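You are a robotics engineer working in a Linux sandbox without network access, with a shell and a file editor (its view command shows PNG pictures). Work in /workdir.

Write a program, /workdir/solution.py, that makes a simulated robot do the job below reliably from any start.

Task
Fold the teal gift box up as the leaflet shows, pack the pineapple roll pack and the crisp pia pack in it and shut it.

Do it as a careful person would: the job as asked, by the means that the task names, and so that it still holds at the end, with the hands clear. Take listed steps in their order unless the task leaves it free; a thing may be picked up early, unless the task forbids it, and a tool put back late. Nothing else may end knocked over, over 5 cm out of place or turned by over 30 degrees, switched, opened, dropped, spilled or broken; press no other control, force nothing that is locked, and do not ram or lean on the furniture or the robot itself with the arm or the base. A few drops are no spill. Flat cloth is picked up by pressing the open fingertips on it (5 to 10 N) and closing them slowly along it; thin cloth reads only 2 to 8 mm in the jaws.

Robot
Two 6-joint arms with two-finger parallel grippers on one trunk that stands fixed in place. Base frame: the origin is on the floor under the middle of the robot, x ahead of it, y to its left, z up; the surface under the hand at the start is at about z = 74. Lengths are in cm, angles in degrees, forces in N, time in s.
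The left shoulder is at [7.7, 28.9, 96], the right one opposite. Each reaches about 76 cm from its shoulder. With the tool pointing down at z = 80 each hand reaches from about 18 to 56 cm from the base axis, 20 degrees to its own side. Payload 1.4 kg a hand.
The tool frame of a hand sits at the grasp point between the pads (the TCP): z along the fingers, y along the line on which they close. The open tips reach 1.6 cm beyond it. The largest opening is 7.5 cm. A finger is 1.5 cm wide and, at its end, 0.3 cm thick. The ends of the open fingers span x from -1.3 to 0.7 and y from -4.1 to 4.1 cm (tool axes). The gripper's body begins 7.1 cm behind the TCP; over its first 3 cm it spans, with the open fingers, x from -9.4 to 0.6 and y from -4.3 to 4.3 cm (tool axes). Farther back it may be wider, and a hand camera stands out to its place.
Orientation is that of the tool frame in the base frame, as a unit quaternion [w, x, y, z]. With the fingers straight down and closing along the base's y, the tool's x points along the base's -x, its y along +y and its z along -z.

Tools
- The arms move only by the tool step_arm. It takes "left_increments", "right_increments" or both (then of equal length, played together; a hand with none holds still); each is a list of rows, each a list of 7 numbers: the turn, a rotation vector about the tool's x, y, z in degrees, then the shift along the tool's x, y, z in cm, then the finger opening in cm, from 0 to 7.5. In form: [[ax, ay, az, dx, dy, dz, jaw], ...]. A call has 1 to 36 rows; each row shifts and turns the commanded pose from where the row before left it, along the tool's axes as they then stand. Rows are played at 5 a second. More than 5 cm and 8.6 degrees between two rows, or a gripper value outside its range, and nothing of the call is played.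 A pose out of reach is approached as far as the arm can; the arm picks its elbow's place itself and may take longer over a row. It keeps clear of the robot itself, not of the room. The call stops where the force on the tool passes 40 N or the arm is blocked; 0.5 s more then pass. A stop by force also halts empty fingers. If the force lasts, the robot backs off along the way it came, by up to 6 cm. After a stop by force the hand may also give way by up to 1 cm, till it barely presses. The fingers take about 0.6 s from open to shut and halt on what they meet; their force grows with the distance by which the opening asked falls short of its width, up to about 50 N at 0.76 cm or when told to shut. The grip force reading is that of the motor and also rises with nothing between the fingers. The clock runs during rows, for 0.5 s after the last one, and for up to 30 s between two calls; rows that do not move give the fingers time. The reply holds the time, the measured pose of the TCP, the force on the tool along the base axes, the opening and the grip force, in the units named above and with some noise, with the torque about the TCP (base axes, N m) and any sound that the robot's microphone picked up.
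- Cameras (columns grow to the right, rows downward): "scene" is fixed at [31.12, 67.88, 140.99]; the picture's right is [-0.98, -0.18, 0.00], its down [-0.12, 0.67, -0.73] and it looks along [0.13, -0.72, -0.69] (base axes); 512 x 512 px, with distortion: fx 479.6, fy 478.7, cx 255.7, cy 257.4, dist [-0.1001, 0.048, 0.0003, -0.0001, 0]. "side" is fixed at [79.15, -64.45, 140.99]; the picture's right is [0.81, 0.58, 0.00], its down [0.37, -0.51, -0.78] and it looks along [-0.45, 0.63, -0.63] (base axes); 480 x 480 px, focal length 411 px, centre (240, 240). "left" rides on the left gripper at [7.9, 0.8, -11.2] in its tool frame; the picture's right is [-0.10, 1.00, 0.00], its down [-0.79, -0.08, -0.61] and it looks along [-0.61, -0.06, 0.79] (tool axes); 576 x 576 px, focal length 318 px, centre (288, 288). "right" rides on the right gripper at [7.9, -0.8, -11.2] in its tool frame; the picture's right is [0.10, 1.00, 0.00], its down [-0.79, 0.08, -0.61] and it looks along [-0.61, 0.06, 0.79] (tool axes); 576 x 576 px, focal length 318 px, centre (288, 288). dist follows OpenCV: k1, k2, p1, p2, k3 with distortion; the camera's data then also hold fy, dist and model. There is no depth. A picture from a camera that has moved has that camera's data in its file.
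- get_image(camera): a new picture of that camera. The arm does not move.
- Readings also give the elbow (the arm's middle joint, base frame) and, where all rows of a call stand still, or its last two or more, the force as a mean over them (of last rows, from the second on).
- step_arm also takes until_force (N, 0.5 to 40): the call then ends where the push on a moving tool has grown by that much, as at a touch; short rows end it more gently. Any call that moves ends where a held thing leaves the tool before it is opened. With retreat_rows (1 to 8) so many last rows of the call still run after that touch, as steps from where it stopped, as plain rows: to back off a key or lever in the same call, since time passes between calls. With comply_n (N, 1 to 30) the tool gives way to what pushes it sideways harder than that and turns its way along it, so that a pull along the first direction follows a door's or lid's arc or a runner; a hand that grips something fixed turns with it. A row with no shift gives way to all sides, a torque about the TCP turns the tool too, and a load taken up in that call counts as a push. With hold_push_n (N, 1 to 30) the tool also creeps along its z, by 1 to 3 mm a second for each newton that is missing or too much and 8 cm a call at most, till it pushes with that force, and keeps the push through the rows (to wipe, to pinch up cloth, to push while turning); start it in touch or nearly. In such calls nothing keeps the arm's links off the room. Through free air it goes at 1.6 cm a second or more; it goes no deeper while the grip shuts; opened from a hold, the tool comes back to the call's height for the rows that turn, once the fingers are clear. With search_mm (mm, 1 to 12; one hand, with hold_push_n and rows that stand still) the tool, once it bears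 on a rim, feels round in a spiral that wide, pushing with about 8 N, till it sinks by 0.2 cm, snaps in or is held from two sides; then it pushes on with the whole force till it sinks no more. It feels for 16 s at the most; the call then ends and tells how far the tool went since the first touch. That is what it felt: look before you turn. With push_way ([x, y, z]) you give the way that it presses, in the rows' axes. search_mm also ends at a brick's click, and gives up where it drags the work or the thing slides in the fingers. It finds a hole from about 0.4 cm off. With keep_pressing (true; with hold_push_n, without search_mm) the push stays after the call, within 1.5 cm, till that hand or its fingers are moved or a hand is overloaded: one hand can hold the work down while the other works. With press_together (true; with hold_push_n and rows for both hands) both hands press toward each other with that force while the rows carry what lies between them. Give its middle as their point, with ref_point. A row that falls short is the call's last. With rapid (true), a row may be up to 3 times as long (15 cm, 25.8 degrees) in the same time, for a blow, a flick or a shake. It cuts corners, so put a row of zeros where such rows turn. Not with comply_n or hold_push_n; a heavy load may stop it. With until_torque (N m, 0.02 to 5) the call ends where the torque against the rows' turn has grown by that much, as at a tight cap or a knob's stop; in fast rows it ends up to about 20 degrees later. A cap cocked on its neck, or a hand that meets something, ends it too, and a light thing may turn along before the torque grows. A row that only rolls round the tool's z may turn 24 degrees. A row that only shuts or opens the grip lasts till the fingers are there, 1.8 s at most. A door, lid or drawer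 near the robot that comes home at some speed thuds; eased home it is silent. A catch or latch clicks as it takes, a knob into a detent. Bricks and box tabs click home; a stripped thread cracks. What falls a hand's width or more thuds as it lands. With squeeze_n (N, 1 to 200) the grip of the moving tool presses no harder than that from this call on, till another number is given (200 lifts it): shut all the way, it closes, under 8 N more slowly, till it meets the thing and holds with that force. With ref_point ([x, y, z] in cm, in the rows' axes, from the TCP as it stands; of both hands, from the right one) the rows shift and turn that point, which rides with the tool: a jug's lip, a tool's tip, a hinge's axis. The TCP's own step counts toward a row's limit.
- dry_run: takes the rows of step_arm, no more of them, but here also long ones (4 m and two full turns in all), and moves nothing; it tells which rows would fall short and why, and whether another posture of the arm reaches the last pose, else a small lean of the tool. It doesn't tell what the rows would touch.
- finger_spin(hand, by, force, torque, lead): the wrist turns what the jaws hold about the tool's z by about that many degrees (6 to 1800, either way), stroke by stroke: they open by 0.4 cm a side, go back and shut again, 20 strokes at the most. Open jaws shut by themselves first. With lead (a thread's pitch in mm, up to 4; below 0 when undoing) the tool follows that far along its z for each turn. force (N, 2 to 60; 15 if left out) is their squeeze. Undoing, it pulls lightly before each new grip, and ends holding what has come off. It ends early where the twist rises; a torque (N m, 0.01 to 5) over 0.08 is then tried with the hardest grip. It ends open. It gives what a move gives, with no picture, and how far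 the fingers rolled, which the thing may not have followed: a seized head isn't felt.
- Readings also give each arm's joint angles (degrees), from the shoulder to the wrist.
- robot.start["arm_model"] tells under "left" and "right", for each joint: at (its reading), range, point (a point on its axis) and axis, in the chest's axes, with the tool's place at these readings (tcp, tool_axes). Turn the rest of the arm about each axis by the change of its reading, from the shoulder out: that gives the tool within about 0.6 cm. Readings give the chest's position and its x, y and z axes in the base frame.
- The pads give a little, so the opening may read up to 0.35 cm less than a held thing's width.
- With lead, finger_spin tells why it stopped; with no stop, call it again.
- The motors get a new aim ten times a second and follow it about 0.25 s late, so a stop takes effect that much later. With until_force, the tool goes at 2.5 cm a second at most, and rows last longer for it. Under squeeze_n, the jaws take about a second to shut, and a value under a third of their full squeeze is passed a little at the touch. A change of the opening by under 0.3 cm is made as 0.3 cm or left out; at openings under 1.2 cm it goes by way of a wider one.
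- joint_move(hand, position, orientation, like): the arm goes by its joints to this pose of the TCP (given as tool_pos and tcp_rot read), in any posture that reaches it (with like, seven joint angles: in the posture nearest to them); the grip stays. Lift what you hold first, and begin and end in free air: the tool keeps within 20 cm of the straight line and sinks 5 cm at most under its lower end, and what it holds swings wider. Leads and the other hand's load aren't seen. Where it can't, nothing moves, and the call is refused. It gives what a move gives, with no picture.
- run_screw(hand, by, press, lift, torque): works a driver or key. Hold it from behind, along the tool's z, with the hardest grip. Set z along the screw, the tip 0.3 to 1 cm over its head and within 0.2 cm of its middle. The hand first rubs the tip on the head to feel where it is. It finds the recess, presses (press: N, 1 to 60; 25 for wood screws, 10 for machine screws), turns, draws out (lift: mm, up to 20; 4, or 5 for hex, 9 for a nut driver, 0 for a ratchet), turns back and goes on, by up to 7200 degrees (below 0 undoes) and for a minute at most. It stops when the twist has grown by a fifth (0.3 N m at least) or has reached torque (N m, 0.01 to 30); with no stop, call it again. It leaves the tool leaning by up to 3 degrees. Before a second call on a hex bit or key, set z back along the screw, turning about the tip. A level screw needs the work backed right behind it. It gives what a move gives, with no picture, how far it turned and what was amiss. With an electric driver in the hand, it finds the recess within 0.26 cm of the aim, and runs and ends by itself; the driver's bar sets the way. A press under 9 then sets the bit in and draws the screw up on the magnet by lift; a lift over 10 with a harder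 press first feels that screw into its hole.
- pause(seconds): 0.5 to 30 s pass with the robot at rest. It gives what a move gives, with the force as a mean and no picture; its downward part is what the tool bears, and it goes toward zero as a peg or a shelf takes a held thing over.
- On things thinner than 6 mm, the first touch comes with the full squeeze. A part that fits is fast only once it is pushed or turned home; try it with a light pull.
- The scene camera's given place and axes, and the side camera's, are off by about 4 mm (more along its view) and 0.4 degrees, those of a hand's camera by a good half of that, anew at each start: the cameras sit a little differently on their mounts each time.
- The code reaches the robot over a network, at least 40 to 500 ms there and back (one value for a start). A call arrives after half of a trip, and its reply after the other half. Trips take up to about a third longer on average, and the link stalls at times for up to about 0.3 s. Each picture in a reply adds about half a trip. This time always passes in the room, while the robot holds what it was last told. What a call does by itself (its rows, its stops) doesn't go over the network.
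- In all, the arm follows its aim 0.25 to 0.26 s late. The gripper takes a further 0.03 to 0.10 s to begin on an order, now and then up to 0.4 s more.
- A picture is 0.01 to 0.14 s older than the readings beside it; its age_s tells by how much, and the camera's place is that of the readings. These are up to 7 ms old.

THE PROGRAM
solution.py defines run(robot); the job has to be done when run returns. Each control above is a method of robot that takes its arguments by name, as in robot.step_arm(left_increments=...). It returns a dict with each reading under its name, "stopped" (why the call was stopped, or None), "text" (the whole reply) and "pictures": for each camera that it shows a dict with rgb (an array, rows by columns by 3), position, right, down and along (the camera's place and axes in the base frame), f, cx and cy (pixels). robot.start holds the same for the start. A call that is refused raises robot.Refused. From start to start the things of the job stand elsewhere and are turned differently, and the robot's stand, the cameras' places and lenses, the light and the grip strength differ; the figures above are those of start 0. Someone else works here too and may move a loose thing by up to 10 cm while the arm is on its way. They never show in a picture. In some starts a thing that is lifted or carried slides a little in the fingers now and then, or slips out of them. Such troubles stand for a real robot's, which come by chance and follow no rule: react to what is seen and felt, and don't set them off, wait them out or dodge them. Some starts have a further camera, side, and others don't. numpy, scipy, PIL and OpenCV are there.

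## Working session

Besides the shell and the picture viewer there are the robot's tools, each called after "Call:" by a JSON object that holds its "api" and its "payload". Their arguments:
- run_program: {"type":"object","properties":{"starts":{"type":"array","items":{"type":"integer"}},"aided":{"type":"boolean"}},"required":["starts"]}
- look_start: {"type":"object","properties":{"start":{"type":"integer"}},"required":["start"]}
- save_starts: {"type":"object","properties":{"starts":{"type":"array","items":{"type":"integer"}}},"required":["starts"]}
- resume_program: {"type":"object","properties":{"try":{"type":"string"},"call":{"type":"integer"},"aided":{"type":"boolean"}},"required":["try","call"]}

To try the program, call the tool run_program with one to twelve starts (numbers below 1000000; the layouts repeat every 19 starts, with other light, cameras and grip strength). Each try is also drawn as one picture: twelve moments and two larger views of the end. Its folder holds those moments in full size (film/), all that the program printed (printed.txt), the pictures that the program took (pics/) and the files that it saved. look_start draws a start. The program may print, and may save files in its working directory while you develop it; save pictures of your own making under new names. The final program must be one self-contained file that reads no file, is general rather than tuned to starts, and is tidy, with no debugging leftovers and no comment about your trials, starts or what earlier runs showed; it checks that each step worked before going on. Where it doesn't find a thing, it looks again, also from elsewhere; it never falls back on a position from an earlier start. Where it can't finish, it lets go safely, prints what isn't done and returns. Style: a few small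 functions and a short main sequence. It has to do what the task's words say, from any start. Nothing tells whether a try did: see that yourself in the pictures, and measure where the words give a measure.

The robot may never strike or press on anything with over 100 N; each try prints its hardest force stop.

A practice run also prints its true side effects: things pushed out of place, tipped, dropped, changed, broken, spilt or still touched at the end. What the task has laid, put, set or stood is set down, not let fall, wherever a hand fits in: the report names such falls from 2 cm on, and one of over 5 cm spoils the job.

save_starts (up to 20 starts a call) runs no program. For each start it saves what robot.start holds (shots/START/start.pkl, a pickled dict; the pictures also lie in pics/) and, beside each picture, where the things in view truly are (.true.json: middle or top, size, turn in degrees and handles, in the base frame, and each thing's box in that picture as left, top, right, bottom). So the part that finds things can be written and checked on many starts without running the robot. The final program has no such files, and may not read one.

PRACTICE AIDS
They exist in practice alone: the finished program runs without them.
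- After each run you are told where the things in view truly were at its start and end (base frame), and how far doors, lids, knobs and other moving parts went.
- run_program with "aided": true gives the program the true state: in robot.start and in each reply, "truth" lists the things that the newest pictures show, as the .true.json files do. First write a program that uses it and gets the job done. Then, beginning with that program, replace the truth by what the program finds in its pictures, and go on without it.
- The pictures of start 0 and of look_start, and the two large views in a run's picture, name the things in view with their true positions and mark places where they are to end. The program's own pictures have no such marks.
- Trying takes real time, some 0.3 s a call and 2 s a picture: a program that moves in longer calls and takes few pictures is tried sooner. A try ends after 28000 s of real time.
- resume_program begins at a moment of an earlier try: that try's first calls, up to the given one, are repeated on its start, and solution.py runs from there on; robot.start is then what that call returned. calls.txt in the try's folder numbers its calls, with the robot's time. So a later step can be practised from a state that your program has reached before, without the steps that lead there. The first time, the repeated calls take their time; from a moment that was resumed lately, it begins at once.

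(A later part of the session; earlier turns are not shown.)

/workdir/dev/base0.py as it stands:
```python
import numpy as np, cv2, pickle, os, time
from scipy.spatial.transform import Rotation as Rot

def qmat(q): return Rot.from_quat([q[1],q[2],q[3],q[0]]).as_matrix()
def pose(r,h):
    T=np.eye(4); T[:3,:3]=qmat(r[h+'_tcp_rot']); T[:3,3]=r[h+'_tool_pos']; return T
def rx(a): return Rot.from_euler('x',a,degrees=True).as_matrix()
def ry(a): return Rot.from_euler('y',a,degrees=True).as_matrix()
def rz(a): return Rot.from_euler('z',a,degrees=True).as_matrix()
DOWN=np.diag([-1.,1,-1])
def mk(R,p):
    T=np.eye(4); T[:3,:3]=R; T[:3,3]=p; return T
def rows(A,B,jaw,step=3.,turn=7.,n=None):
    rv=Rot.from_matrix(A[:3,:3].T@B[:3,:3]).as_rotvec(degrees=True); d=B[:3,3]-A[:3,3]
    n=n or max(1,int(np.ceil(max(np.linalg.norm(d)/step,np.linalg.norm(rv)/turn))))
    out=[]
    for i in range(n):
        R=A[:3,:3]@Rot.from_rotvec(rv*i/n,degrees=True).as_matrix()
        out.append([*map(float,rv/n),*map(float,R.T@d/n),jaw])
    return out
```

View /tmp/a.png

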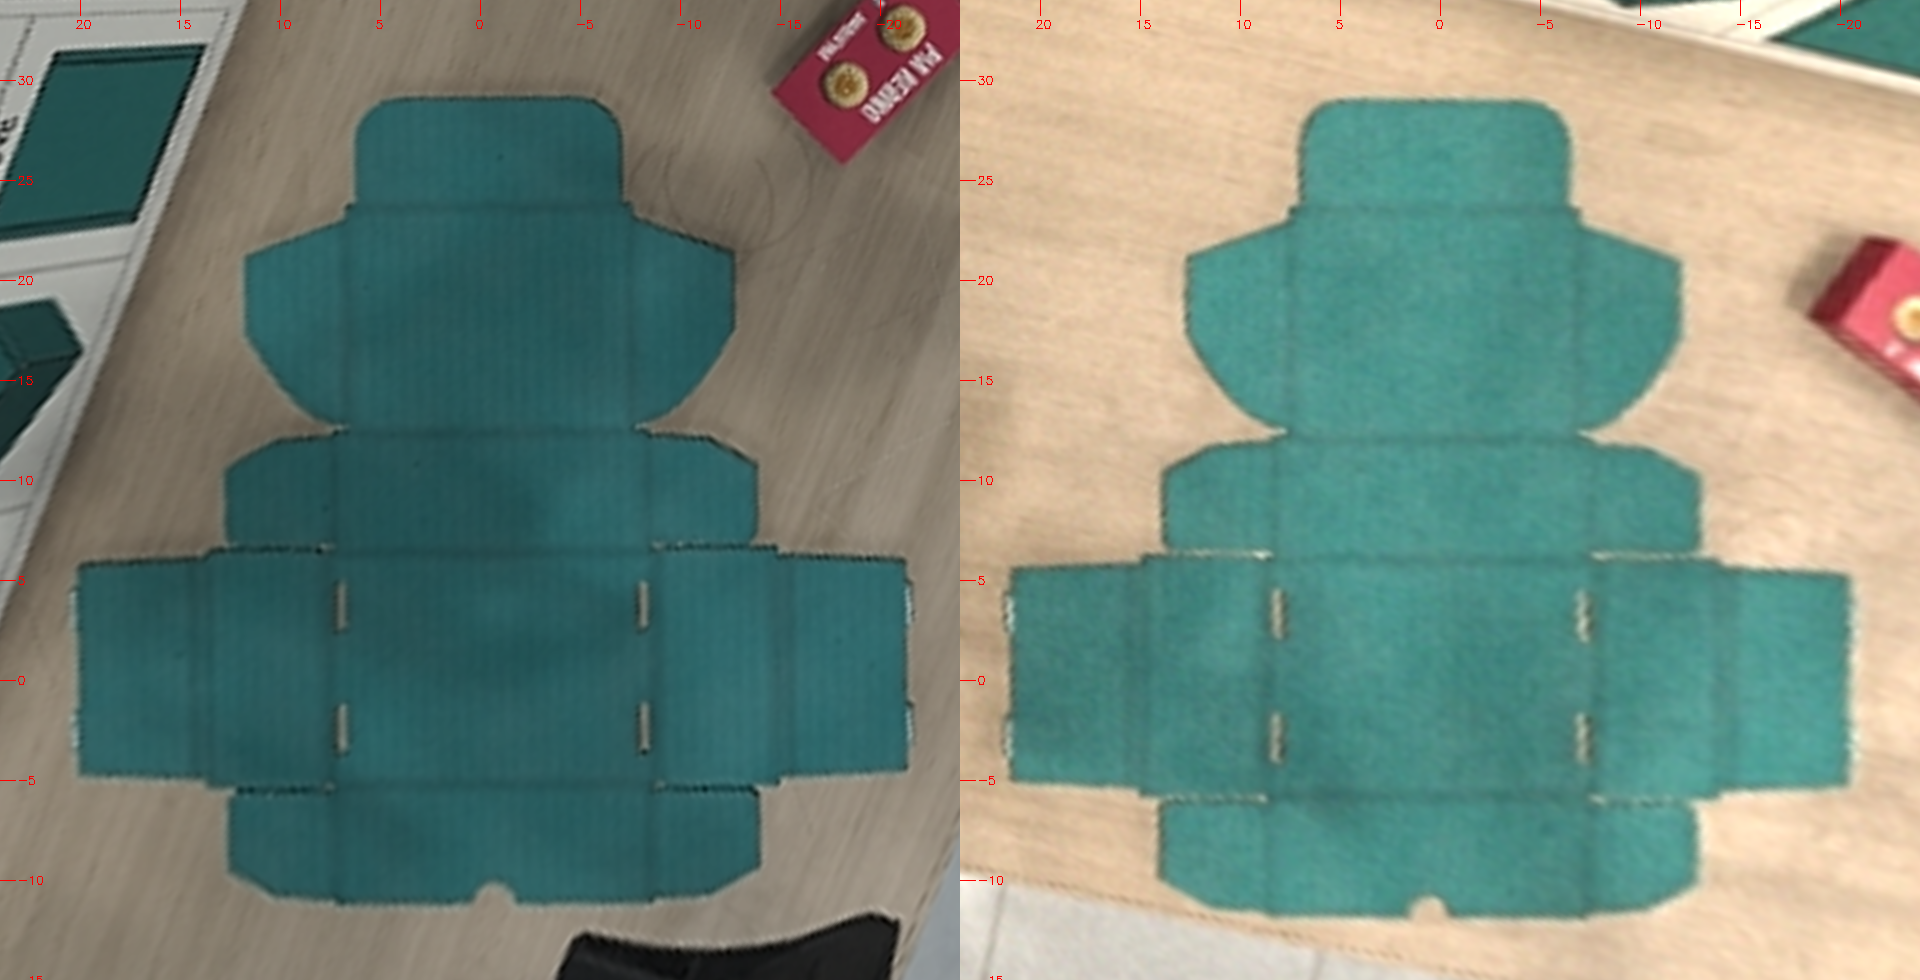

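View /tmp/b.png

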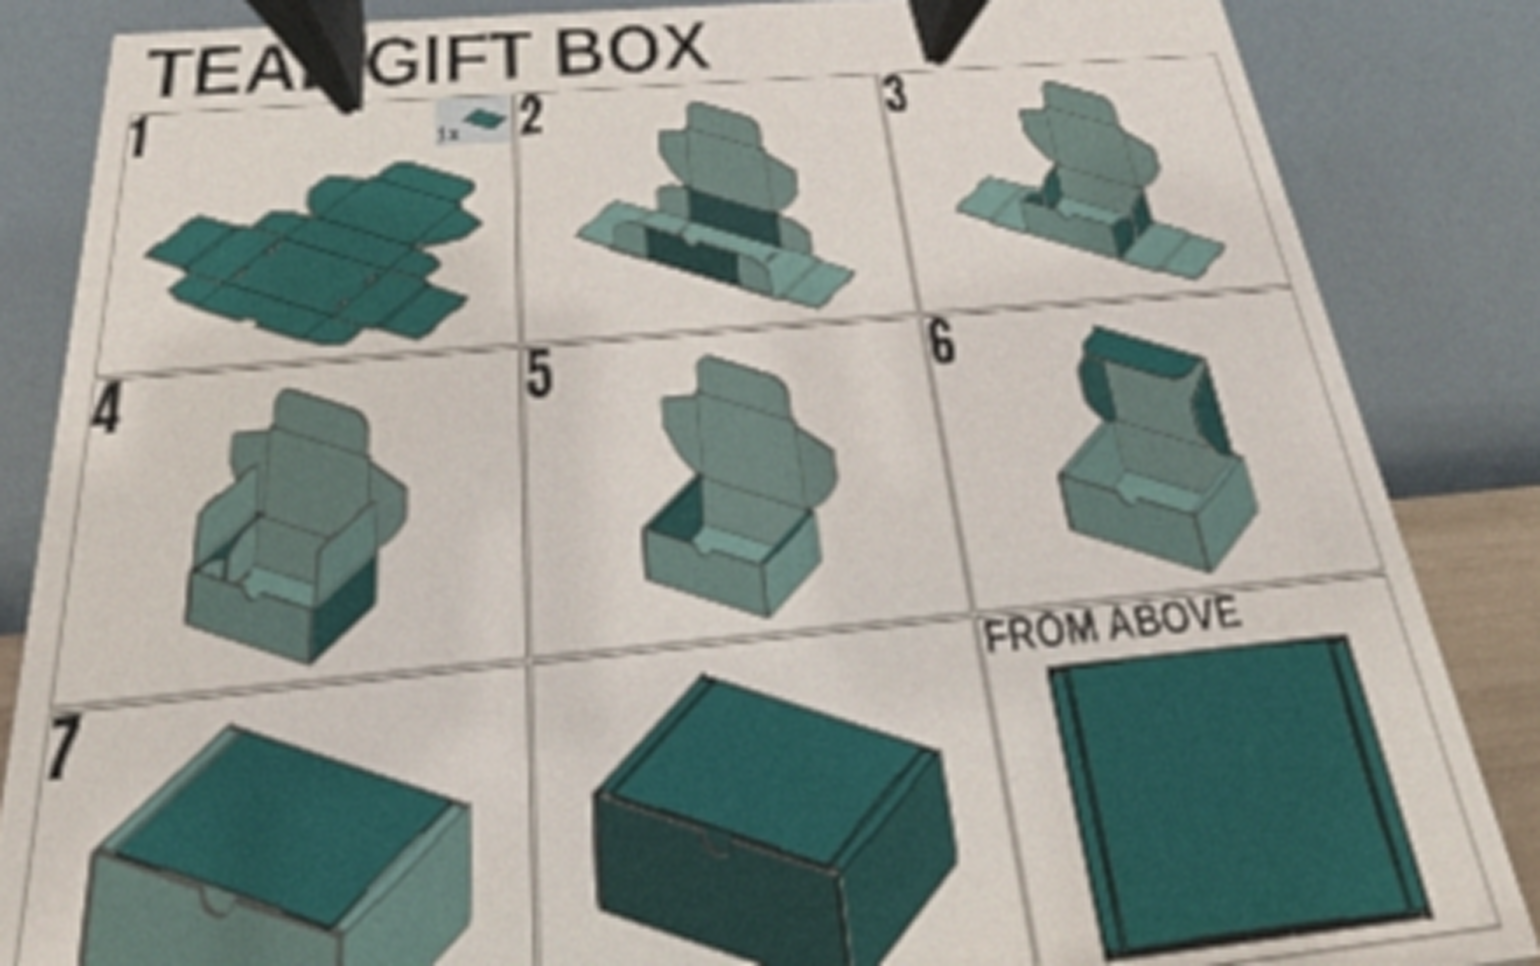

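```bash
cd /workdir; cat > dev/vis0.py <<'E'
import numpy as np, cv2
from scipy.spatial.transform import Rotation as Rot
from scipy.ndimage import map_coordinates
HALF=[(-10.85,0),(-10.95,.5),(-11.3,.9),(-11.85,1.0),(-11.85,8.0),(-11.65,8.05),(-11.55,10.7),(-10.0,13.4),(-6.2,13.4),(-6.15,13.4),
 (-5.85,13.5),(-5.85,14.35),(-5.4,14.4),(-5.25,20.9),(5.25,20.9),(5.4,14.4),(5.85,14.35),(5.85,13.5),(6.15,13.4),(6.2,13.4),(10.0,13.4),(11.55,10.7),(11.65,8.05),(11.95,7.3),
 (12.6,8.8),(13.5,10.0),(15.0,11.3),(16.8,12.35),(20.6,12.35),(22.7,7.25),(23.4,7.2),(23.45,6.7),(26.8,6.7),(27.9,6.4),(28.55,5.6),(28.8,4.7),(28.8,0)]
def outline(half=HALF):
    return np.array(list(half)+[(x,-y) for x,y in half[-2:0:-1]],float)
def samples(poly,step=.5,minlen=.9):
    P=[];N=[];I=[]
    for i,(a,b) in enumerate(zip(poly,np.roll(poly,-1,0))):
        L=np.linalg.norm(b-a)
        if L<minlen: continue
        t=(b-a)/L
        for s in np.linspace(.35,L-.35,max(1,int(L/step))) if L>1.2 else [L/2]:
            P.append(a+t*s);N.append([-t[1],t[0]]);I.append(i)
    return np.array(P),np.array(N),np.array(I)
def campose(c):
    T=np.eye(4); U,_,V=np.linalg.svd(np.array([c['right'],c['down'],c['along']]).T); T[:3,:3]=U@V; T[:3,3]=c['position']; return T
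def pix(c,Q):
    z=np.maximum(Q[...,2],1e-3); x=Q[...,0]/z; y=Q[...,1]/z
    if 'dist' in c:
        k1,k2,p1,p2,k3=c['dist']; r2=np.minimum(x*x+y*y,1); k=1+k1*r2+k2*r2**2+k3*r2**3
        x,y=x*k+2*p1*x*y+p2*(r2+2*x*x), y*k+p1*(r2+2*y*y)+2*p2*x*y
    return np.stack([c['f']*x+c['cx']-.5,c.get('fy',c['f'])*y+c['cy']-.5],-1)
def app(T,P): return P@T[:3,:3].T+T[:3,3]
def expm(v):
    T=np.eye(4); T[:3,:3]=Rot.from_rotvec(v[:3]).as_matrix(); T[:3,3]=v[3:]; return T
def feats(c):
    im=cv2.GaussianBlur(c['rgb'].astype(np.float32),(0,0),.6)
    s=im.sum(2)+15
    return (im[...,1]+im[...,2]-2*im[...,0])/s, s/3
def edges(c,F,uv,n,reach):
    ts=np.arange(-reach-3,reach+3.01,.5)
    q=uv[:,None]+n[:,None]*ts[None,:,None]
    teal=map_coordinates(F[0],[q[...,1],q[...,0]],order=1,cval=np.nan)
    br=map_coordinates(F[1],[q[...,1],q[...,0]],order=1,cval=np.nan)
    off=np.full(len(uv),np.nan)
    for i in range(len(uv)):
        t=teal[i]; ok=(t[:-12]>.2)&(t[12:]<-.04)&(br[i,12:]>br[i,:-12]*.9)
        if not ok.any(): continue
        g=np.where(ok,t[:-12]-t[12:]-0.002*np.abs(ts[6:-6]),-1); k=np.nanargmax(g)
        seg=t[k:k+13]; mid=seg[0]*.45+seg[-1]*.55; j=np.argmax(seg<mid)
        off[i]=ts[k+j-1]+.5*(seg[j-1]-mid)/(seg[j-1]-seg[j])
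    return off
def fit(c,T,P3,N3,sched=(40,25,15,8,4,3,3),sig=(.05,1.5)):
    """T: box->camera"""
    F=feats(c); T0=T.copy(); x=np.zeros(6)
    for reach in sched:
        T=T0@expm(x); uv=pix(c,app(T,P3)); t=pix(c,app(T,P3+.01*np.cross([0,0,1],N3)))-uv; n=np.c_[t[:,1],-t[:,0]]; n/=np.linalg.norm(n,axis=1)[:,None]
        n*=np.sign((n*(pix(c,app(T,P3+.01*N3))-uv)).sum(1))[:,None]
        off=edges(c,F,uv,n,reach); ok=np.isfinite(off); tgt=uv+n*np.nan_to_num(off)[:,None]
        if ok.sum()<10: return None,0,None,None
        for it in range(4):
            res=lambda x:((pix(c,app(T0@expm(x),P3))-tgt)*n).sum(1)[ok]
            r=res(x); J=np.array([(res(x+1e-5*e)-r)/1e-5 for e in np.eye(6)]).T
            w=1/(1+(r/(reach/4))**2)/(reach/4)**2; Pr=np.diag([1/sig[0]**2]*3+[1/sig[1]**2]*3)
            x=x-np.linalg.solve(J.T@(w[:,None]*J)+Pr,J.T@(w*r)+Pr@x)
    T=T0@expm(x); full=np.full(len(P3),np.nan); full[ok]=-res(x)
    sc=np.abs(((pix(c,app(T,P3+.01*N3))-pix(c,app(T,P3)))*n).sum(1))*100
    return T,ok.sum(),full,sc
E
cat > dev/t1.py <<'E'
import sys,json,pickle; sys.path.insert(0,'/workdir/dev')
from vis0 import *; from base0 import *
poly=outline(); P,N,I=samples(poly); P3=np.c_[P,0*P[:,0]+.15]; N3=np.c_[N,0*P[:,0]]
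acc=[];ims=[]
for s in range(19):
    d=pickle.load(open(f'shots/{s}/start.pkl','rb')); b=json.load(open(f'shots/{s}/pics/000_scene.true.json'))['things'][0]
    B=mk(rz(b['yaw']+90),[*b['centre'][:2],74])
    for h in ['left','right','scene']:
        c=d['pictures'][h]; C=campose(c)
        T,n,r,sc=fit(c,np.linalg.inv(C)@B,P3,N3)
        if T is None or n<110: continue
        Ct=B@np.linalg.inv(T); E=Ct@np.linalg.inv(C)
        p=np.array(d[h+'_tool_pos']) if h!='scene' else B[:3,3]
        print(s,h,n,'rms %.2f'%np.sqrt(np.nanmean(r**2)),'rot',np.round(Rot.from_matrix(E[:3,:3]).as_rotvec(degrees=True),1),'tcp',np.round(app(E,p)-p,2))
        if h!='scene': acc.append(r/sc)
acc=np.array(acc); m=np.nanmedian(acc,0); nh=len(HALF)-1
for i in range(nh):
    a=m[I==i]; b=m[I==2*nh-1-i][::-1]
    if len(a): print(HALF[i],HALF[i+1],np.round(np.nanmean([a,b],0)[::max(1,len(a)//5)],2))
E
python3 dev/t1.py 2>&1 | grep -v Warn
```

```text
0 left 253 rms 0.59 rot [-5.2 -4.   0.6] tcp [-0.61 -1.36 -0.37]
0 right 209 rms 0.66 rot [ 0.   2.4 -3.3] tcp [ 0.18 -0.36 -0.27]
0 scene 249 rms 0.37 rot [-0.2 -0.1  0.5] tcp [ 0.18 -0.8  -0.52]
1 right 256 rms 0.67 rot [-1.3 -2.8  1. ] tcp [-0.01  0.46 -0.53]
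1 scene 281 rms 0.35 rot [-0.3  0.5 -0.4] tcp [-1.65 -1.28 -0.61]
2 left 112 rms 0.41 rot [-1.2 -1.3  0.1] tcp [ 0.22 -0.13 -0.83]
2 right 227 rms 0.65 rot [ 0.9 -3.3  1.6] tcp [-0.14  0.71 -0.63]
3 right 217 rms 0.72 rot [-1.1  1.2 -0. ] tcp [ 0.43 -0.24 -0.29]
3 scene 284 rms 0.31 rot [-0.4 -0.2  0.6] tcp [-0.11 -0.85 -0.56]
4 left 198 rms 0.62 rot [ 1.5  0.7 -1.4] tcp [ 0.31  0.5  -0.63]
4 right 162 rms 0.47 rot [ 0.9 -2.2 -1.9] tcp [-0.4   0.77 -0.36]
4 scene 176 rms 0.48 rot [-0.2  0.1  0.3] tcp [ 0.55 -0.59  0.28]
5 left 234 rms 0.63 rot [ 0.1 -0.1 -3.1] tcp [-0.07  0.14 -0.4 ]
5 right 193 rms 0.64 rot [-1.4  0.1  3.2] tcp [ 0.15 -0.29 -0.6 ]
5 scene 249 rms 0.80 rot [ 0.3 -0.1 -0.1] tcp [ 0.66  1.31 -0.06]
6 left 230 rms 0.53 rot [ 3.1  2.3 -1.1] tcp [ 0.81  1.15 -0.61]
6 scene 231 rms 0.34 rot [-0.4 -0.1  0.7] tcp [0.24 0.02 0.36]
7 left 233 rms 0.56 rot [-0.3  1.2 -0.5] tcp [ 0.12  0.15 -0.22]
7 right 206 rms 0.37 rot [-0.  -0.8  1.1] tcp [-0.02  0.31 -1.15]
7 scene 285 rms 0.35 rot [-0.1 -0.3 -0.5] tcp [0.15 0.27 0.53]
8 left 202 rms 0.56 rot [2.  0.8 1.9] tcp [ 0.12  0.95 -1.38]
8 right 125 rms 0.71 rot [-0.4  0.3  0. ] tcp [-0.73 -0.2  -0.34]
8 scene 207 rms 0.35 rot [0.3 0.3 0.3] tcp [-0.32  0.97 -0.69]
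9 left 182 rms 0.63 rot [ 0.1  2.5 -3.2] tcp [ 0.09 -0.09 -0.85]
9 scene 258 rms 0.32 rot [ 0.3 -0.3  0.3] tcp [-0.02  0.83 -0.69]
10 left 216 rms 0.65 rot [-1.  -1.  -2.1] tcp [ 0.17  0.22 -1.01]
10 right 204 rms 0.62 rot [-0.8  2.5 -2.9] tcp [ 0.09 -0.79 -0.56]
10 scene 282 rms 0.30 rot [-0.1  0.   0.1] tcp [ 0.27 -0.97 -0.98]
11 left 190 rms 0.64 rot [-0.1 -2.2 -2. ] tcp [ 0.13  0.02 -0.9 ]
11 right 214 rms 0.63 rot [-1.7  0.9  0.8] tcp [ 0.2  -0.53 -0.7 ]
11 scene 212 rms 0.35 rot [-0.1  0.  -0.3] tcp [ 0.3  -0.63 -0.16]
12 left 130 rms 0.45 rot [2.8 2.3 2. ] tcp [ 0.93  0.93 -1.04]
12 right 194 rms 0.42 rot [-2.4 -0.9  1.9] tcp [ 0.1  -0.18 -0.81]
12 scene 223 rms 0.36 rot [-0.7 -0.3  0.2] tcp [-0.12 -0.1  -0.51]
13 left 237 rms 0.65 rot [0.3 3.  1.9] tcp [ 0.12  0.49 -0.26]
13 right 218 rms 0.67 rot [-0.9 -3.8  4.9] tcp [ 0.05  0.69 -0.25]
13 scene 243 rms 0.33 rot [ 0.1  0.2 -0.1] tcp [-0.83 -0.35 -1.04]
14 left 114 rms 0.31 rot [-2.3  4.6  0.2] tcp [ 0.4  -1.75 -0.87]
14 right 231 rms 0.45 rot [-2.6  0.1  1.5] tcp [ 0.51 -0.46 -0.92]
14 scene 237 rms 0.22 rot [-0.  -0.2 -0.7] tcp [ 2.79 -1.86 -0.41]
15 left 179 rms 0.57 rot [-2.4 -1.1  1. ] tcp [ 0.   -0.32 -0.63]
15 right 191 rms 0.60 rot [-0.4 -4.2  4.6] tcp [-0.54  0.75 -0.4 ]
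15 scene 190 rms 0.33 rot [-0.1  0.1 -0.2] tcp [ 0.99 -0.44  0.27]
16 left 162 rms 0.69 rot [-2.1 -0.8  1.5] tcp [-0.35  0.47 -0.46]
16 right 159 rms 0.67 rot [-0.7  0.9  1. ] tcp [-0.64 -0.75 -0.47]
16 scene 186 rms 0.35 rot [-0.2  0.4 -0.3] tcp [ 1.19 -0.88 -1.33]
17 left 148 rms 0.62 rot [1.2 1.5 2.6] tcp [ 0.41  0.27 -0.55]
17 scene 240 rms 0.33 rot [-0.2  0.4 -0.5] tcp [-1.39  0.44 -0.21]
18 left 153 rms 0.45 rot [ 2.  -0.7  1.1] tcp [-0.13  0.18 -0.21]
18 scene 223 rms 0.37 rot [-0.  -0.4  0. ] tcp [ 0.17 -1.05  0.05]
(-11.85, 1.0) (-11.85, 8.0) [ 0.   -0.    0.    0.    0.01  0.    0.  ]
(-11.65, 8.05) (-11.55, 10.7) [-0.01 -0.02 -0.03 -0.06 -0.07]
(-11.55, 10.7) (-10.0, 13.4) [0.02 0.03 0.04 0.05 0.05 0.05]
(-10.0, 13.4) (-6.2, 13.4) [ 0.01  0.02  0.01  0.01  0.    0.   -0.04]
(-5.4, 14.4) (-5.25, 20.9) [ 0.15  0.14  0.11  0.09  0.06  0.03 -0.  ]
(-5.25, 20.9) (5.25, 20.9) [-0.06  0.05 -0.06 -0.05  0.05 -0.06]
(5.25, 20.9) (5.4, 14.4) [-0.    0.02  0.05  0.08  0.1   0.12  0.13]
(6.2, 13.4) (10.0, 13.4) [-0.06 -0.01 -0.02 -0.02 -0.02 -0.02 -0.02]
(10.0, 13.4) (11.55, 10.7) [ 0.05  0.05  0.04  0.03  0.02 -0.  ]
(11.55, 10.7) (11.65, 8.05) [-0.06 -0.05 -0.04 -0.02 -0.02]
(11.95, 7.3) (12.6, 8.8) [-0.15 -0.07 -0.06]
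(12.6, 8.8) (13.5, 10.0) [-0.04 -0.07]
(13.5, 10.0) (15.0, 11.3) [-0.1  -0.08 -0.13]
(15.0, 11.3) (16.8, 12.35) [-0.13 -0.12 -0.1  -0.11]
(16.8, 12.35) (20.6, 12.35) [-0.06 -0.03 -0.03 -0.03 -0.04 -0.03 -0.04]
(20.6, 12.35) (22.7, 7.25) [ 0.11  0.08  0.04 -0.   -0.04 -0.08]
(23.45, 6.7) (26.8, 6.7) [-0.   -0.   -0.   -0.   -0.01 -0.02]
(26.8, 6.7) (27.9, 6.4) [-0.07]
(27.9, 6.4) (28.55, 5.6) [-0.11]
(28.55, 5.6) (28.8, 4.7) [-0.08]
(28.8, 4.7) (28.8, 0) [-0.06 -0.05 -0.06 -0.05 -0.05 -0.05 -0.05 -0.04 -0.04]
```

```bash
cd /workdir; cat > dev/kin0.py <<'E'
import numpy as np
from scipy.spatial.transform import Rotation as Rot
J=[0,1,3,4,5,6]
def rod(a,t):
    K=np.array([[0,-a[2],a[1]],[a[2],0,-a[0]],[-a[1],a[0],0]]); return np.eye(3)+np.sin(t)*K+(1-np.cos(t))*K@K
class Arm:
    def __init__(s,start,h):
        m=start['arm_model'][h]; c=np.array(start['chest position'])
        s.at=np.array(m['at'])[J]; s.rng=np.array(m['range'])[J]; s.pt=np.array(m['point'])[J]+c
        s.ax=np.array(m['axis'])[J]; s.ax/=np.linalg.norm(s.ax,axis=1)[:,None]
        s.T0=np.eye(4); U,_,V=np.linalg.svd(np.array(m['tool_axes']).T); s.T0[:3,:3]=U@V; s.T0[:3,3]=np.array(m['tcp'])+c
    def chain(s,q):
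        R=np.eye(3); p=np.zeros(3); A=[];P=[]
        for a,o,t in zip(s.ax,s.pt,np.radians(q-s.at)):
            A.append(R@a); P.append(R@o+p); r=rod(a,t); p=p+R@(o-r@o); R=R@r
        T=np.eye(4); T[:3,:3]=R; T[:3,3]=p
        return T@s.T0,np.array(A),np.array(P)
    def fk(s,q): return s.chain(q)[0]
    def ik(s,T,q=None):
        q=np.array(s.at if q is None else q,float)
        for i in range(40):
            F,A,P=s.chain(q); e=np.r_[T[:3,3]-F[:3,3],15*Rot.from_matrix(T[:3,:3]@F[:3,:3].T).as_rotvec()]
            if np.linalg.norm(e)<.01: break
            Jm=np.r_[np.cross(A,F[:3,3]-P).T,15*A.T]
            d=np.degrees(np.linalg.solve(Jm.T@Jm+.3*np.eye(6),Jm.T@e)); d*=min(1,25/np.abs(d).max())
            lo=s.rng[:,0].copy(); hi=s.rng[:,1].copy(); lo[2]=22
            q=np.clip(q+d,lo,hi)
        return q,np.linalg.norm(e)
def joints(r,h): return np.array(r[h+'_joint angles'])[J]
E
cat > solution.py <<'E'
import sys; sys.path.insert(0,'/workdir/dev')
from base0 import *; from kin0 import *
def run(robot):
    r=robot.start; log=[]; arms={h:Arm(r,h) for h in ('left','right')}
    b=[t for t in r['truth'] if t['name']=='teal gift box'][0]
    cmd={h:pose(r,h) for h in arms}
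    def go(h,T,jaw=7.5,n=None):
        nonlocal r
        R=rows(cmd[h],T,jaw,n=n); r=robot.step_arm(**{h+'_increments':R}); cmd[h]=T
        M=pose(r,h); e=Rot.from_matrix(M[:3,:3]@T[:3,:3].T).as_rotvec(degrees=True)
        q,_=arms[h].ik(T,joints(r,h))
        print(h,np.round(T[:3,3],1),'err',np.round(M[:3,3]-T[:3,3],2),np.round(e,1),'dq',np.round(joints(r,h)-q,1),r[h+'_contact_force'],r['stopped'], 'short' in r['text'])
    go('right',mk(DOWN,[28,-38,98])); go('left',mk(DOWN,[28,38,98]))
    rng=np.random.default_rng(1)
    for h,sg in (('left',1),('right',-1)):
        k=0
        while k<22:
            R=rz(rng.uniform(-100,20)*sg)@ry(rng.uniform(-45,15))@rx(rng.uniform(-30,30))@DOWN
            look=R@np.array([-.3,0,.95]); tgt=np.array([b['centre'][0]+rng.uniform(-4,6),b['centre'][1]+rng.uniform(-6,6),74])
            p=tgt-look*rng.uniform(20,32)-R@np.array([7.9,0,-11.2])
            T=mk(R,p); q,e=arms[h].ik(T,joints(r,h))
            if e>.05 or p[2]<80 or p[0]<24 or q[2]<35 or abs(q[3])>82 or abs(q[5])>105 or abs(q[4]-90)>55: continue
            k+=1; go(h,T); pic=robot.get_image(camera=h)['pictures'][h]
            log.append((h,T,{a:v for a,v in r.items() if a not in('truth','pictures')},pic))
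        if h=='left':
            go(h,mk(DOWN,[32,10,90]))
            for i in range(10): go(h,mk(DOWN,[32+.2*(i+1),10,90]))
            for i in range(10): go(h,mk(DOWN,[34-.2*(i+1),10,90]))
            for i in range(6): go(h,mk(DOWN,[32,10,90-.3*(i+1)]))
        go(h,mk(DOWN,[28,38*sg,98]))
    pickle.dump((b,{a:v for a,v in robot.start.items() if a!='pictures'},log),open('log.pkl','wb'))
E
```

```text
(no output)
```

Call:
{"api": "run_program", "payload": {"starts": [0], "aided": true}}

```text
start 0: the program ran to its end; ended at 135 s after 119 calls; force stops 0; side effects: none; picture: runs/003_start0/film.png
truly, at the start (base frame, cm): teal gift box middle [40.6, -2.6, 74.1], turned -77.0 degrees; pineapple roll pack middle [43.1, 26.3, 74.9], turned -55.0 degrees; teal gift box inside top [41.0, -2.5, 74.3], turned -77.0 degrees; crisp pia pack middle [38.5, -33.0, 74.9], turned 35.0 degrees; teal gift box right front ear middle [34.4, -14.9, 74.1], turned to -0.0 degrees (shut 90.0, open 0.0); teal gift box left front ear middle [29.7, 5.8, 74.1], turned to -0.0 degrees (shut 90.0, open 0.0); teal gift box left wall top middle [37.3, 11.8, 74.1], turned to 0.0 degrees (shut 90.0, open 0.0); teal gift box right outer wall middle [43.1, -13.7, 74.1], turned to -0.0 degrees (shut 90.0, open 0.0); teal gift box left outer wall middle [38.1, 8.5, 74.1], turned to -0.0 degrees (shut 90.0, open 0.0); teal gift box left inner wall middle [36.6, 15.0, 74.1], turned to 0.0 degrees (shut 90.0, open 0.0); teal gift box right wall top middle [43.9, -17.0, 74.1], turned to 0.0 degrees (shut 90.0, open 0.0); teal gift box right inner wall middle [44.6, -20.3, 74.1], turned to 0.0 degrees (shut 90.0, open 0.0); teal gift box front wall middle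 [31.9, -4.6, 74.1], turned to 0.0 degrees (shut 90.0, open 0.0); teal gift box right back ear middle [51.6, -11.0, 74.1], turned to 0.0 degrees (shut 90.0, open 0.0); teal gift box left back ear middle [46.9, 9.7, 74.1], turned to 0.0 degrees (shut 90.0, open 0.0); teal gift box back wall middle [49.4, -0.6, 74.1], turned to -0.0 degrees (shut 90.0, open 0.0)
truly, at the end (base frame, cm): teal gift box middle [40.6, -2.6, 74.1], turned -77.0 degrees; pineapple roll pack middle [43.1, 26.3, 74.9], turned -55.0 degrees; teal gift box inside top [41.0, -2.5, 74.3], turned -77.0 degrees; crisp pia pack middle [38.5, -33.0, 74.9], turned 35.0 degrees; teal gift box right front ear middle [34.4, -14.9, 74.1], turned to -0.0 degrees (shut 90.0, open 0.0); teal gift box right inner wall middle [44.6, -20.3, 74.1], turned to 0.0 degrees (shut 90.0, open 0.0); teal gift box left inner wall middle [36.6, 15.0, 74.1], turned to 0.0 degrees (shut 90.0, open 0.0); teal gift box right wall top middle [43.9, -17.0, 74.1], turned to 0.0 degrees (shut 90.0, open 0.0); teal gift box right outer wall middle [43.1, -13.7, 74.1], turned to -0.0 degrees (shut 90.0, open 0.0); teal gift box left wall top middle [37.3, 11.8, 74.1], turned to 0.0 degrees (shut 90.0, open 0.0); teal gift box left outer wall middle [38.1, 8.5, 74.1], turned to -0.0 degrees (shut 90.0, open 0.0); teal gift box front wall middle [31.9, -4.6, 74.1], turned to 0.0 degrees (shut 90.0, open 0.0); teal gift box left front ear middle [29.7, 5.8, 74.1], turned to -0.0 degrees (shut 90.0, open 0.0); teal gift box left back ear middle [46.9, 9.7, 74.1], turned to 0.0 degrees (shut 90.0, open 0.0); teal gift box right back ear middle [51.6, -11.0, 74.1], turned to 0.0 degrees (shut 90.0, open 0.0)
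truly, parts that move: teal gift box right front ear turns from 90 (shut) to 0 (open) degrees: -0 at the start, -0 to -0 on the way, -0 at the end; teal gift box left front ear turns from 90 (shut) to 0 (open) degrees: -0 at the start, -0 to -0 on the way, -0 at the end; teal gift box left wall top turns from 90 (shut) to 0 (open) degrees: 0 at the start, 0 to 0 on the way, 0 at the end; teal gift box right outer wall turns from 90 (shut) to 0 (open) degrees: -0 at the start, -0 to -0 on the way, -0 at the end; teal gift box left outer wall turns from 90 (shut) to 0 (open) degrees: -0 at the start, -0 to -0 on the way, -0 at the end; teal gift box left inner wall turns from 90 (shut) to 0 (open) degrees: 0 at the start, 0 to 0 on the way, 0 at the end; teal gift box right wall top turns from 90 (shut) to 0 (open) degrees: 0 at the start, 0 to 0 on the way, 0 at the end; teal gift box right inner wall turns from 90 (shut) to 0 (open) degrees: 0 at the start, 0 to 0 on the way, 0 at the end
0.2 -0.5 -3.2] dq [ 0.3  0.1  1.1 -2.   1.7  3.1] [-1.3, -0.6, -0.9] None False
right [32.2 -2.6 91.5] err [0.53 0.35 0.21] [ 2.3 -0.3  2.3] dq [-0.5 -1.3  1.  -2.6 -1.  -3.1] [-3.8, -5.0, -1.2] None False
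right [41.1 -6.7 88. ] err [-0.43 -0.51  0.03] [-1.8  0.2 -3.2] dq [ 0.2 -0.7  1.1  0.2  1.9  3.2] [-2.8, -1.6, -1.3] None False
right [31.8 -7.6 86.7] err [-0.19 -0.31 -0.38] [-1.1  1.3  2.5] dq [-0.5  1.2 -0.9  1.5 -1.2 -2.8] [2.7, 1.2, 0.6] None False
right [38.8 -2.6 86.4] err [-0.34  0.05  0.13] [ 2.5  0.8 -1.8] dq [-0.4 -1.2  1.5 -1.  -1.4  2.4] [-2.2, -2.9, -0.3] None False
right [35.8 -0.5 80.8] err [0.25 0.06 0.7 ] [-0.2  0.5 -2.8] dq [ 0.4 -1.1 -0.8  1.6  2.   2.6] [-0.1, 1.1, 1.5] None False
right [ 35.6 -12.2  81.5] err [ 1.08  0.12 -0.22] [-1.2 -2.5 -0. ] dq [ 0.5  1.1 -0.7 -2.   1.9 -0.7] [2.6, 0.1, -1.8] None False
right [ 42.7 -11.   89.9] err [1.42 0.71 0.25] [ 3.3 -4.1 -1.8] dq [-0.6 -2.2  2.5 -5.8 -1.5  1.1] [-3.3, -0.7, -0.6] None False
right [ 37.  -12.7  85.1] err [-0.95 -0.47 -0.91] [-1.6  3.4  2.3] dq [-0.7  1.4 -1.1  3.9 -1.7 -2.5] [3.3, 0.2, -0.2] None False
right [40.1 -9.7 86. ] err [ 0.33 -0.26  0.29] [ 0.8 -0.9 -2.9] dq [-0.4 -1.3  1.6 -2.5  0.7  2.6] [-3.4, -1.8, -0.6] None False
right [43.5 -0.6 84.9] err [0.69 1.25 0.23] [ 4.6 -1.1  1.3] dq [-0.3 -1.7  2.  -4.5 -2.6 -1.3] [-3.6, -3.4, -0.9] None False
right [41.7 -2.9 82.3] err [-0.48 -0.65 -0.85] [-2.8  1.5 -1.4] dq [ 0.3  1.7 -1.1  2.3  1.6  1.2] [3.5, 3.5, -1.2] None False
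right [34.7 -2.7 84.4] err [-0.23 -0.29 -0.8 ] [-2.2  1.6  2.3] dq [-0.6  1.3 -1.   1.9 -1.7 -2.4] [2.6, 1.2, -0.7] None False
right [41.1 -9.2 88.5] err [0.18 0.45 0.36] [ 1.4 -1.5 -2.4] dq [ 0.4 -1.3  1.5 -2.7  0.3  2.9] [-5.0, -1.4, -0.5] None False
right [ 39.4 -16.1  90.6] err [ 0.8   0.03 -0.28] [-1.5 -1.  -1.5] dq [ 0.5  1.1 -0.8 -1.2  2.1  1.7] [2.6, 0.9, 0.7] None False
right [41.5 -6.3 83. ] err [-0.54 -0.47  0.26] [0.1 1.1 0.6] dq [-0.3 -1.   0.8  1.1 -0.9 -0.8] [-3.7, -2.8, 1.2] None False
right [45.2 -3.1 85.2] err [1.06 0.45 0.66] [ 2.7 -2.3  2.1] dq [-0.5 -1.7  1.6 -3.6 -1.2 -2.5] [-3.2, -2.1, -0.6] None False
right [ 33.9 -10.1  86. ] err [-0.67 -0.7  -0.64] [-3.7  2.3  0.8] dq [ 0.5  1.4 -1.4  4.   1.8 -1.1] [0.7, 0.7, 0.8] None False
right [40.6 -4.7 81.3] err [ 0.01 -0.01  0.2 ] [-0.5 -0.7 -0.8] dq [ 0.2 -1.   1.1 -1.1  0.9  1.1] [-5.3, -2.2, 1.0] None False
right [ 28. -38.  98.] err [ 0.19  0.51 -0.81] [1.4 0.6 0.8] dq [ 0.6  0.9  1.  -1.  -1.2 -0.2] [-0.8, 0.2, -1.7] None False
```

```bash
cd /workdir; sed -n '20,52p' runs/003_start0/printed.txt | cut -c1-130; cat > dev/t2.py <<'E'
import sys,json,pickle; sys.path.insert(0,'/workdir/dev')
from vis0 import *; from base0 import *; from kin0 import *
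np.set_printoptions(precision=2,suppress=True,linewidth=200)
poly=outline(); P,N,I=samples(poly); P3=np.c_[P,0*P[:,0]+.15]; N3=np.c_[N,0*P[:,0]]
b,st,log=pickle.load(open(sys.argv[1],'rb')); B=mk(rz(b['yaw']+90),[*b['centre'][:2],74]); out=[]
for h,Tc,r,c in log:
    C=campose(c); T,n,res,sc=fit(c,np.linalg.inv(C)@B,P3,N3)
    if T is None or n<70 or np.sqrt(np.nanmean(res**2))>1.3: continue
    M=pose(r,h); X=np.linalg.inv(M)@C; Tt=B@np.linalg.inv(T)@np.linalg.inv(X)
    out.append((h,Tc,r,Tt,X,n))
pickle.dump((st,out),open(sys.argv[2],'wb')); print(len(out))
E
python3 dev/t2.py runs/003_start0/log.pkl dev/cal0.pkl
```

```text
left [43.7 -4.6 84.4] err [-0.84  0.76 -0.83] [-0.8  3.9 -3.6] dq [-1.3  1.2 -0.3  2.3 -4.7 -3.4] [4.2, -2.2, -0.5] None False
left [38.8  8.7 86.3] err [ 0.35  0.24 -0.21] [-1.   2.6  3.2] dq [-1.2  1.4 -1.3  0.6 -1.2  2.8] [2.4, -1.3, -0.2] None False
left [40.3 -0.3 84.6] err [0.5  0.07 0.63] [-3.5  0.1 -2.4] dq [-1.1 -2.1  2.6 -2.8 -2.7 -3.7] [-4.6, 3.0, -0.1] None False
left [40.1  5.1 88.4] err [-0.11  0.79 -0.41] [0.2 3.7 3.2] dq [-1.2  1.2 -1.2  2.3 -0.7  2.7] [3.4, -2.3, 0.3] None False
left [39.7  1.1 81.3] err [-0.56  0.41  0.83] [-0.4  2.8 -3.2] dq [-1.5 -2.1 -0.5  4.5 -4.7 -2.2] [0.8, 0.6, 2.5] None False
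left [32. 10. 90.] err [ 0.33  0.65 -0.24] [-1.3  0.3 -1.9] dq [-1.5 -0.3  0.9 -1.1 -1.3 -3.3] [-2.3, 1.3, -0.8] None False
left [32.2 10.  90. ] err [-0.3   0.73 -0.01] [-1.1  1.6 -0.8] dq [-1.4 -0.5  1.1  0.2 -1.7 -2.2] [-3.2, 0.7, -0.1] None False
left [32.4 10.  90. ] err [-0.28  0.71  0.16] [-1.1  1.4 -0.6] dq [-1.5 -0.9  1.1  0.4 -1.7 -2. ] [-3.1, 2.4, -1.1] None False
left [32.6 10.  90. ] err [-0.23  0.7   0.38] [-1.4  1.1 -0.3] dq [-1.4 -1.2  1.   0.4 -1.7 -1.8] [-4.1, 0.8, -1.1] None False
left [32.8 10.  90. ] err [-0.23  0.64  0.31] [-1.4  1.1 -0.2] dq [-1.4 -1.   0.9  0.3 -1.7 -1.7] [-3.3, 1.9, 0.3] None False
left [33. 10. 90.] err [-0.25  0.67  0.36] [-1.4  1.1 -0.1] dq [-1.5 -1.2  1.1  0.3 -1.7 -1.5] [-4.0, 2.2, -1.1] None False
left [33.2 10.  90. ] err [-0.25  0.61  0.27] [-1.4  1.1  0. ] dq [-1.4 -1.   1.1  0.2 -1.7 -1.3] [-3.6, 2.0, -2.0] None False
left [33.4 10.  90. ] err [-0.22  0.57  0.34] [-1.4  1.1  0.1] dq [-1.4 -1.1  0.9  0.3 -1.7 -1.2] [-3.8, 2.0, -1.7] None False
left [33.6 10.  90. ] err [-0.19  0.54  0.33] [-1.4  1.1  0.3] dq [-1.4 -1.   0.9  0.3 -1.7 -1. ] [-3.9, 1.5, -2.0] None False
left [33.8 10.  90. ] err [-0.25  0.54  0.3 ] [-1.4  1.   0.3] dq [-1.3 -1.1  1.1  0.2 -1.7 -0.8] [-3.2, 1.7, -0.8] None False
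left [34. 10. 90.] err [-0.23  0.52  0.36] [-1.4  1.   0.5] dq [-1.3 -1.1  0.9  0.3 -1.7 -0.9] [-3.7, 0.9, -1.2] None False
left [33.8 10.  90. ] err [-0.04  0.56  0.35] [-1.4  1.   0.5] dq [-1.5 -0.7  0.5  0.4 -1.7 -1. ] [-3.9, 1.4, -0.3] None False
left [33.6 10.  90. ] err [0.14 0.55 0.34] [-1.4  1.   0.5] dq [-1.6 -0.3 -0.1  0.6 -1.7 -1.2] [-1.4, -0.2, -0.7] None False
left [33.4 10.  90. ] err [0.33 0.54 0.34] [-1.4  1.   0.5] dq [-1.8 -0.1 -0.5  0.7 -1.7 -1.4] [0.8, 0.1, 0.2] None False
left [33.2 10.  90. ] err [0.48 0.49 0.34] [-1.4  1.   0.3] dq [-1.8  0.3 -1.   0.8 -1.8 -1.5] [1.8, -1.4, 1.3] None False
left [33. 10. 90.] err [0.5  0.58 0.17] [-1.3  1.4  0.2] dq [-2.   0.7 -1.1  1.  -1.8 -1.7] [2.5, -1.9, 0.7] None False
left [32.8 10.  90. ] err [ 0.38  0.74 -0.04] [-0.9  1.9  0.2] dq [-2.   0.9 -0.9  1.  -1.8 -1.9] [4.3, -1.3, 0.7] None False
left [32.6 10.  90. ] err [ 0.41  0.79 -0.17] [-0.8  2.1  0.1] dq [-2.1  1.3 -1.   1.2 -1.8 -2. ] [4.6, -2.5, 0.8] None False
left [32.4 10.  90. ] err [ 0.37  0.81 -0.18] [-0.7  2.2  0. ] dq [-2.2  1.3 -1.1  1.4 -1.7 -2.2] [4.8, -1.7, -0.5] None False
left [32.2 10.  90. ] err [ 0.42  0.75 -0.08] [-0.7  2.2 -0.1] dq [-2.2  1.3 -1.3  1.4 -1.7 -2.3] [4.1, -1.5, 0.6] None False
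left [32. 10. 90.] err [ 0.35  0.82 -0.05] [-0.7  2.3 -0.1] dq [-2.1  1.2 -1.2  1.6 -1.8 -2.3] [4.0, -1.2, 1.3] None False
left [32.  10.  89.7] err [0.17 0.88 0.08] [-0.5  2.6 -0.1] dq [-2.1  1.1 -1.2  2.1 -1.8 -2.2] [4.4, -1.2, 1.1] None False
left [32.  10.  89.4] err [0.21 0.85 0.24] [-0.6  2.4 -0.1] dq [-2.1  0.9 -1.4  2.2 -1.8 -2.1] [3.0, -1.3, 1.0] None False
left [32.  10.  89.1] err [0.16 0.87 0.26] [-0.6  2.4 -0.1] dq [-2.   0.7 -1.2  2.2 -1.8 -2.1] [2.2, -1.2, 1.4] None False
left [32.  10.  88.8] err [0.17 0.78 0.41] [-0.7  2.2 -0.1] dq [-2.   0.5 -1.2  2.2 -1.8 -2.1] [1.6, -1.8, 1.4] None False
left [32.  10.  88.5] err [0.13 0.83 0.46] [-0.8  2.1 -0.1] dq [-2.   0.3 -1.1  2.2 -1.8 -2. ] [3.1, -1.1, 1.4] None False
left [32.  10.  88.2] err [0.17 0.75 0.59] [-0.9  1.9 -0.1] dq [-1.9  0.1 -1.2  2.1 -1.8 -2. ] [2.2, -0.6, 0.0] None False
left [28. 38. 98.] err [ 0.36  0.32 -0.78] [-1.3  1.5  2.2] dq [-1.2  2.7 -0.8 -0.1 -0.9  0.9] [-1.4, -0.8, -2.5] None False
44
```

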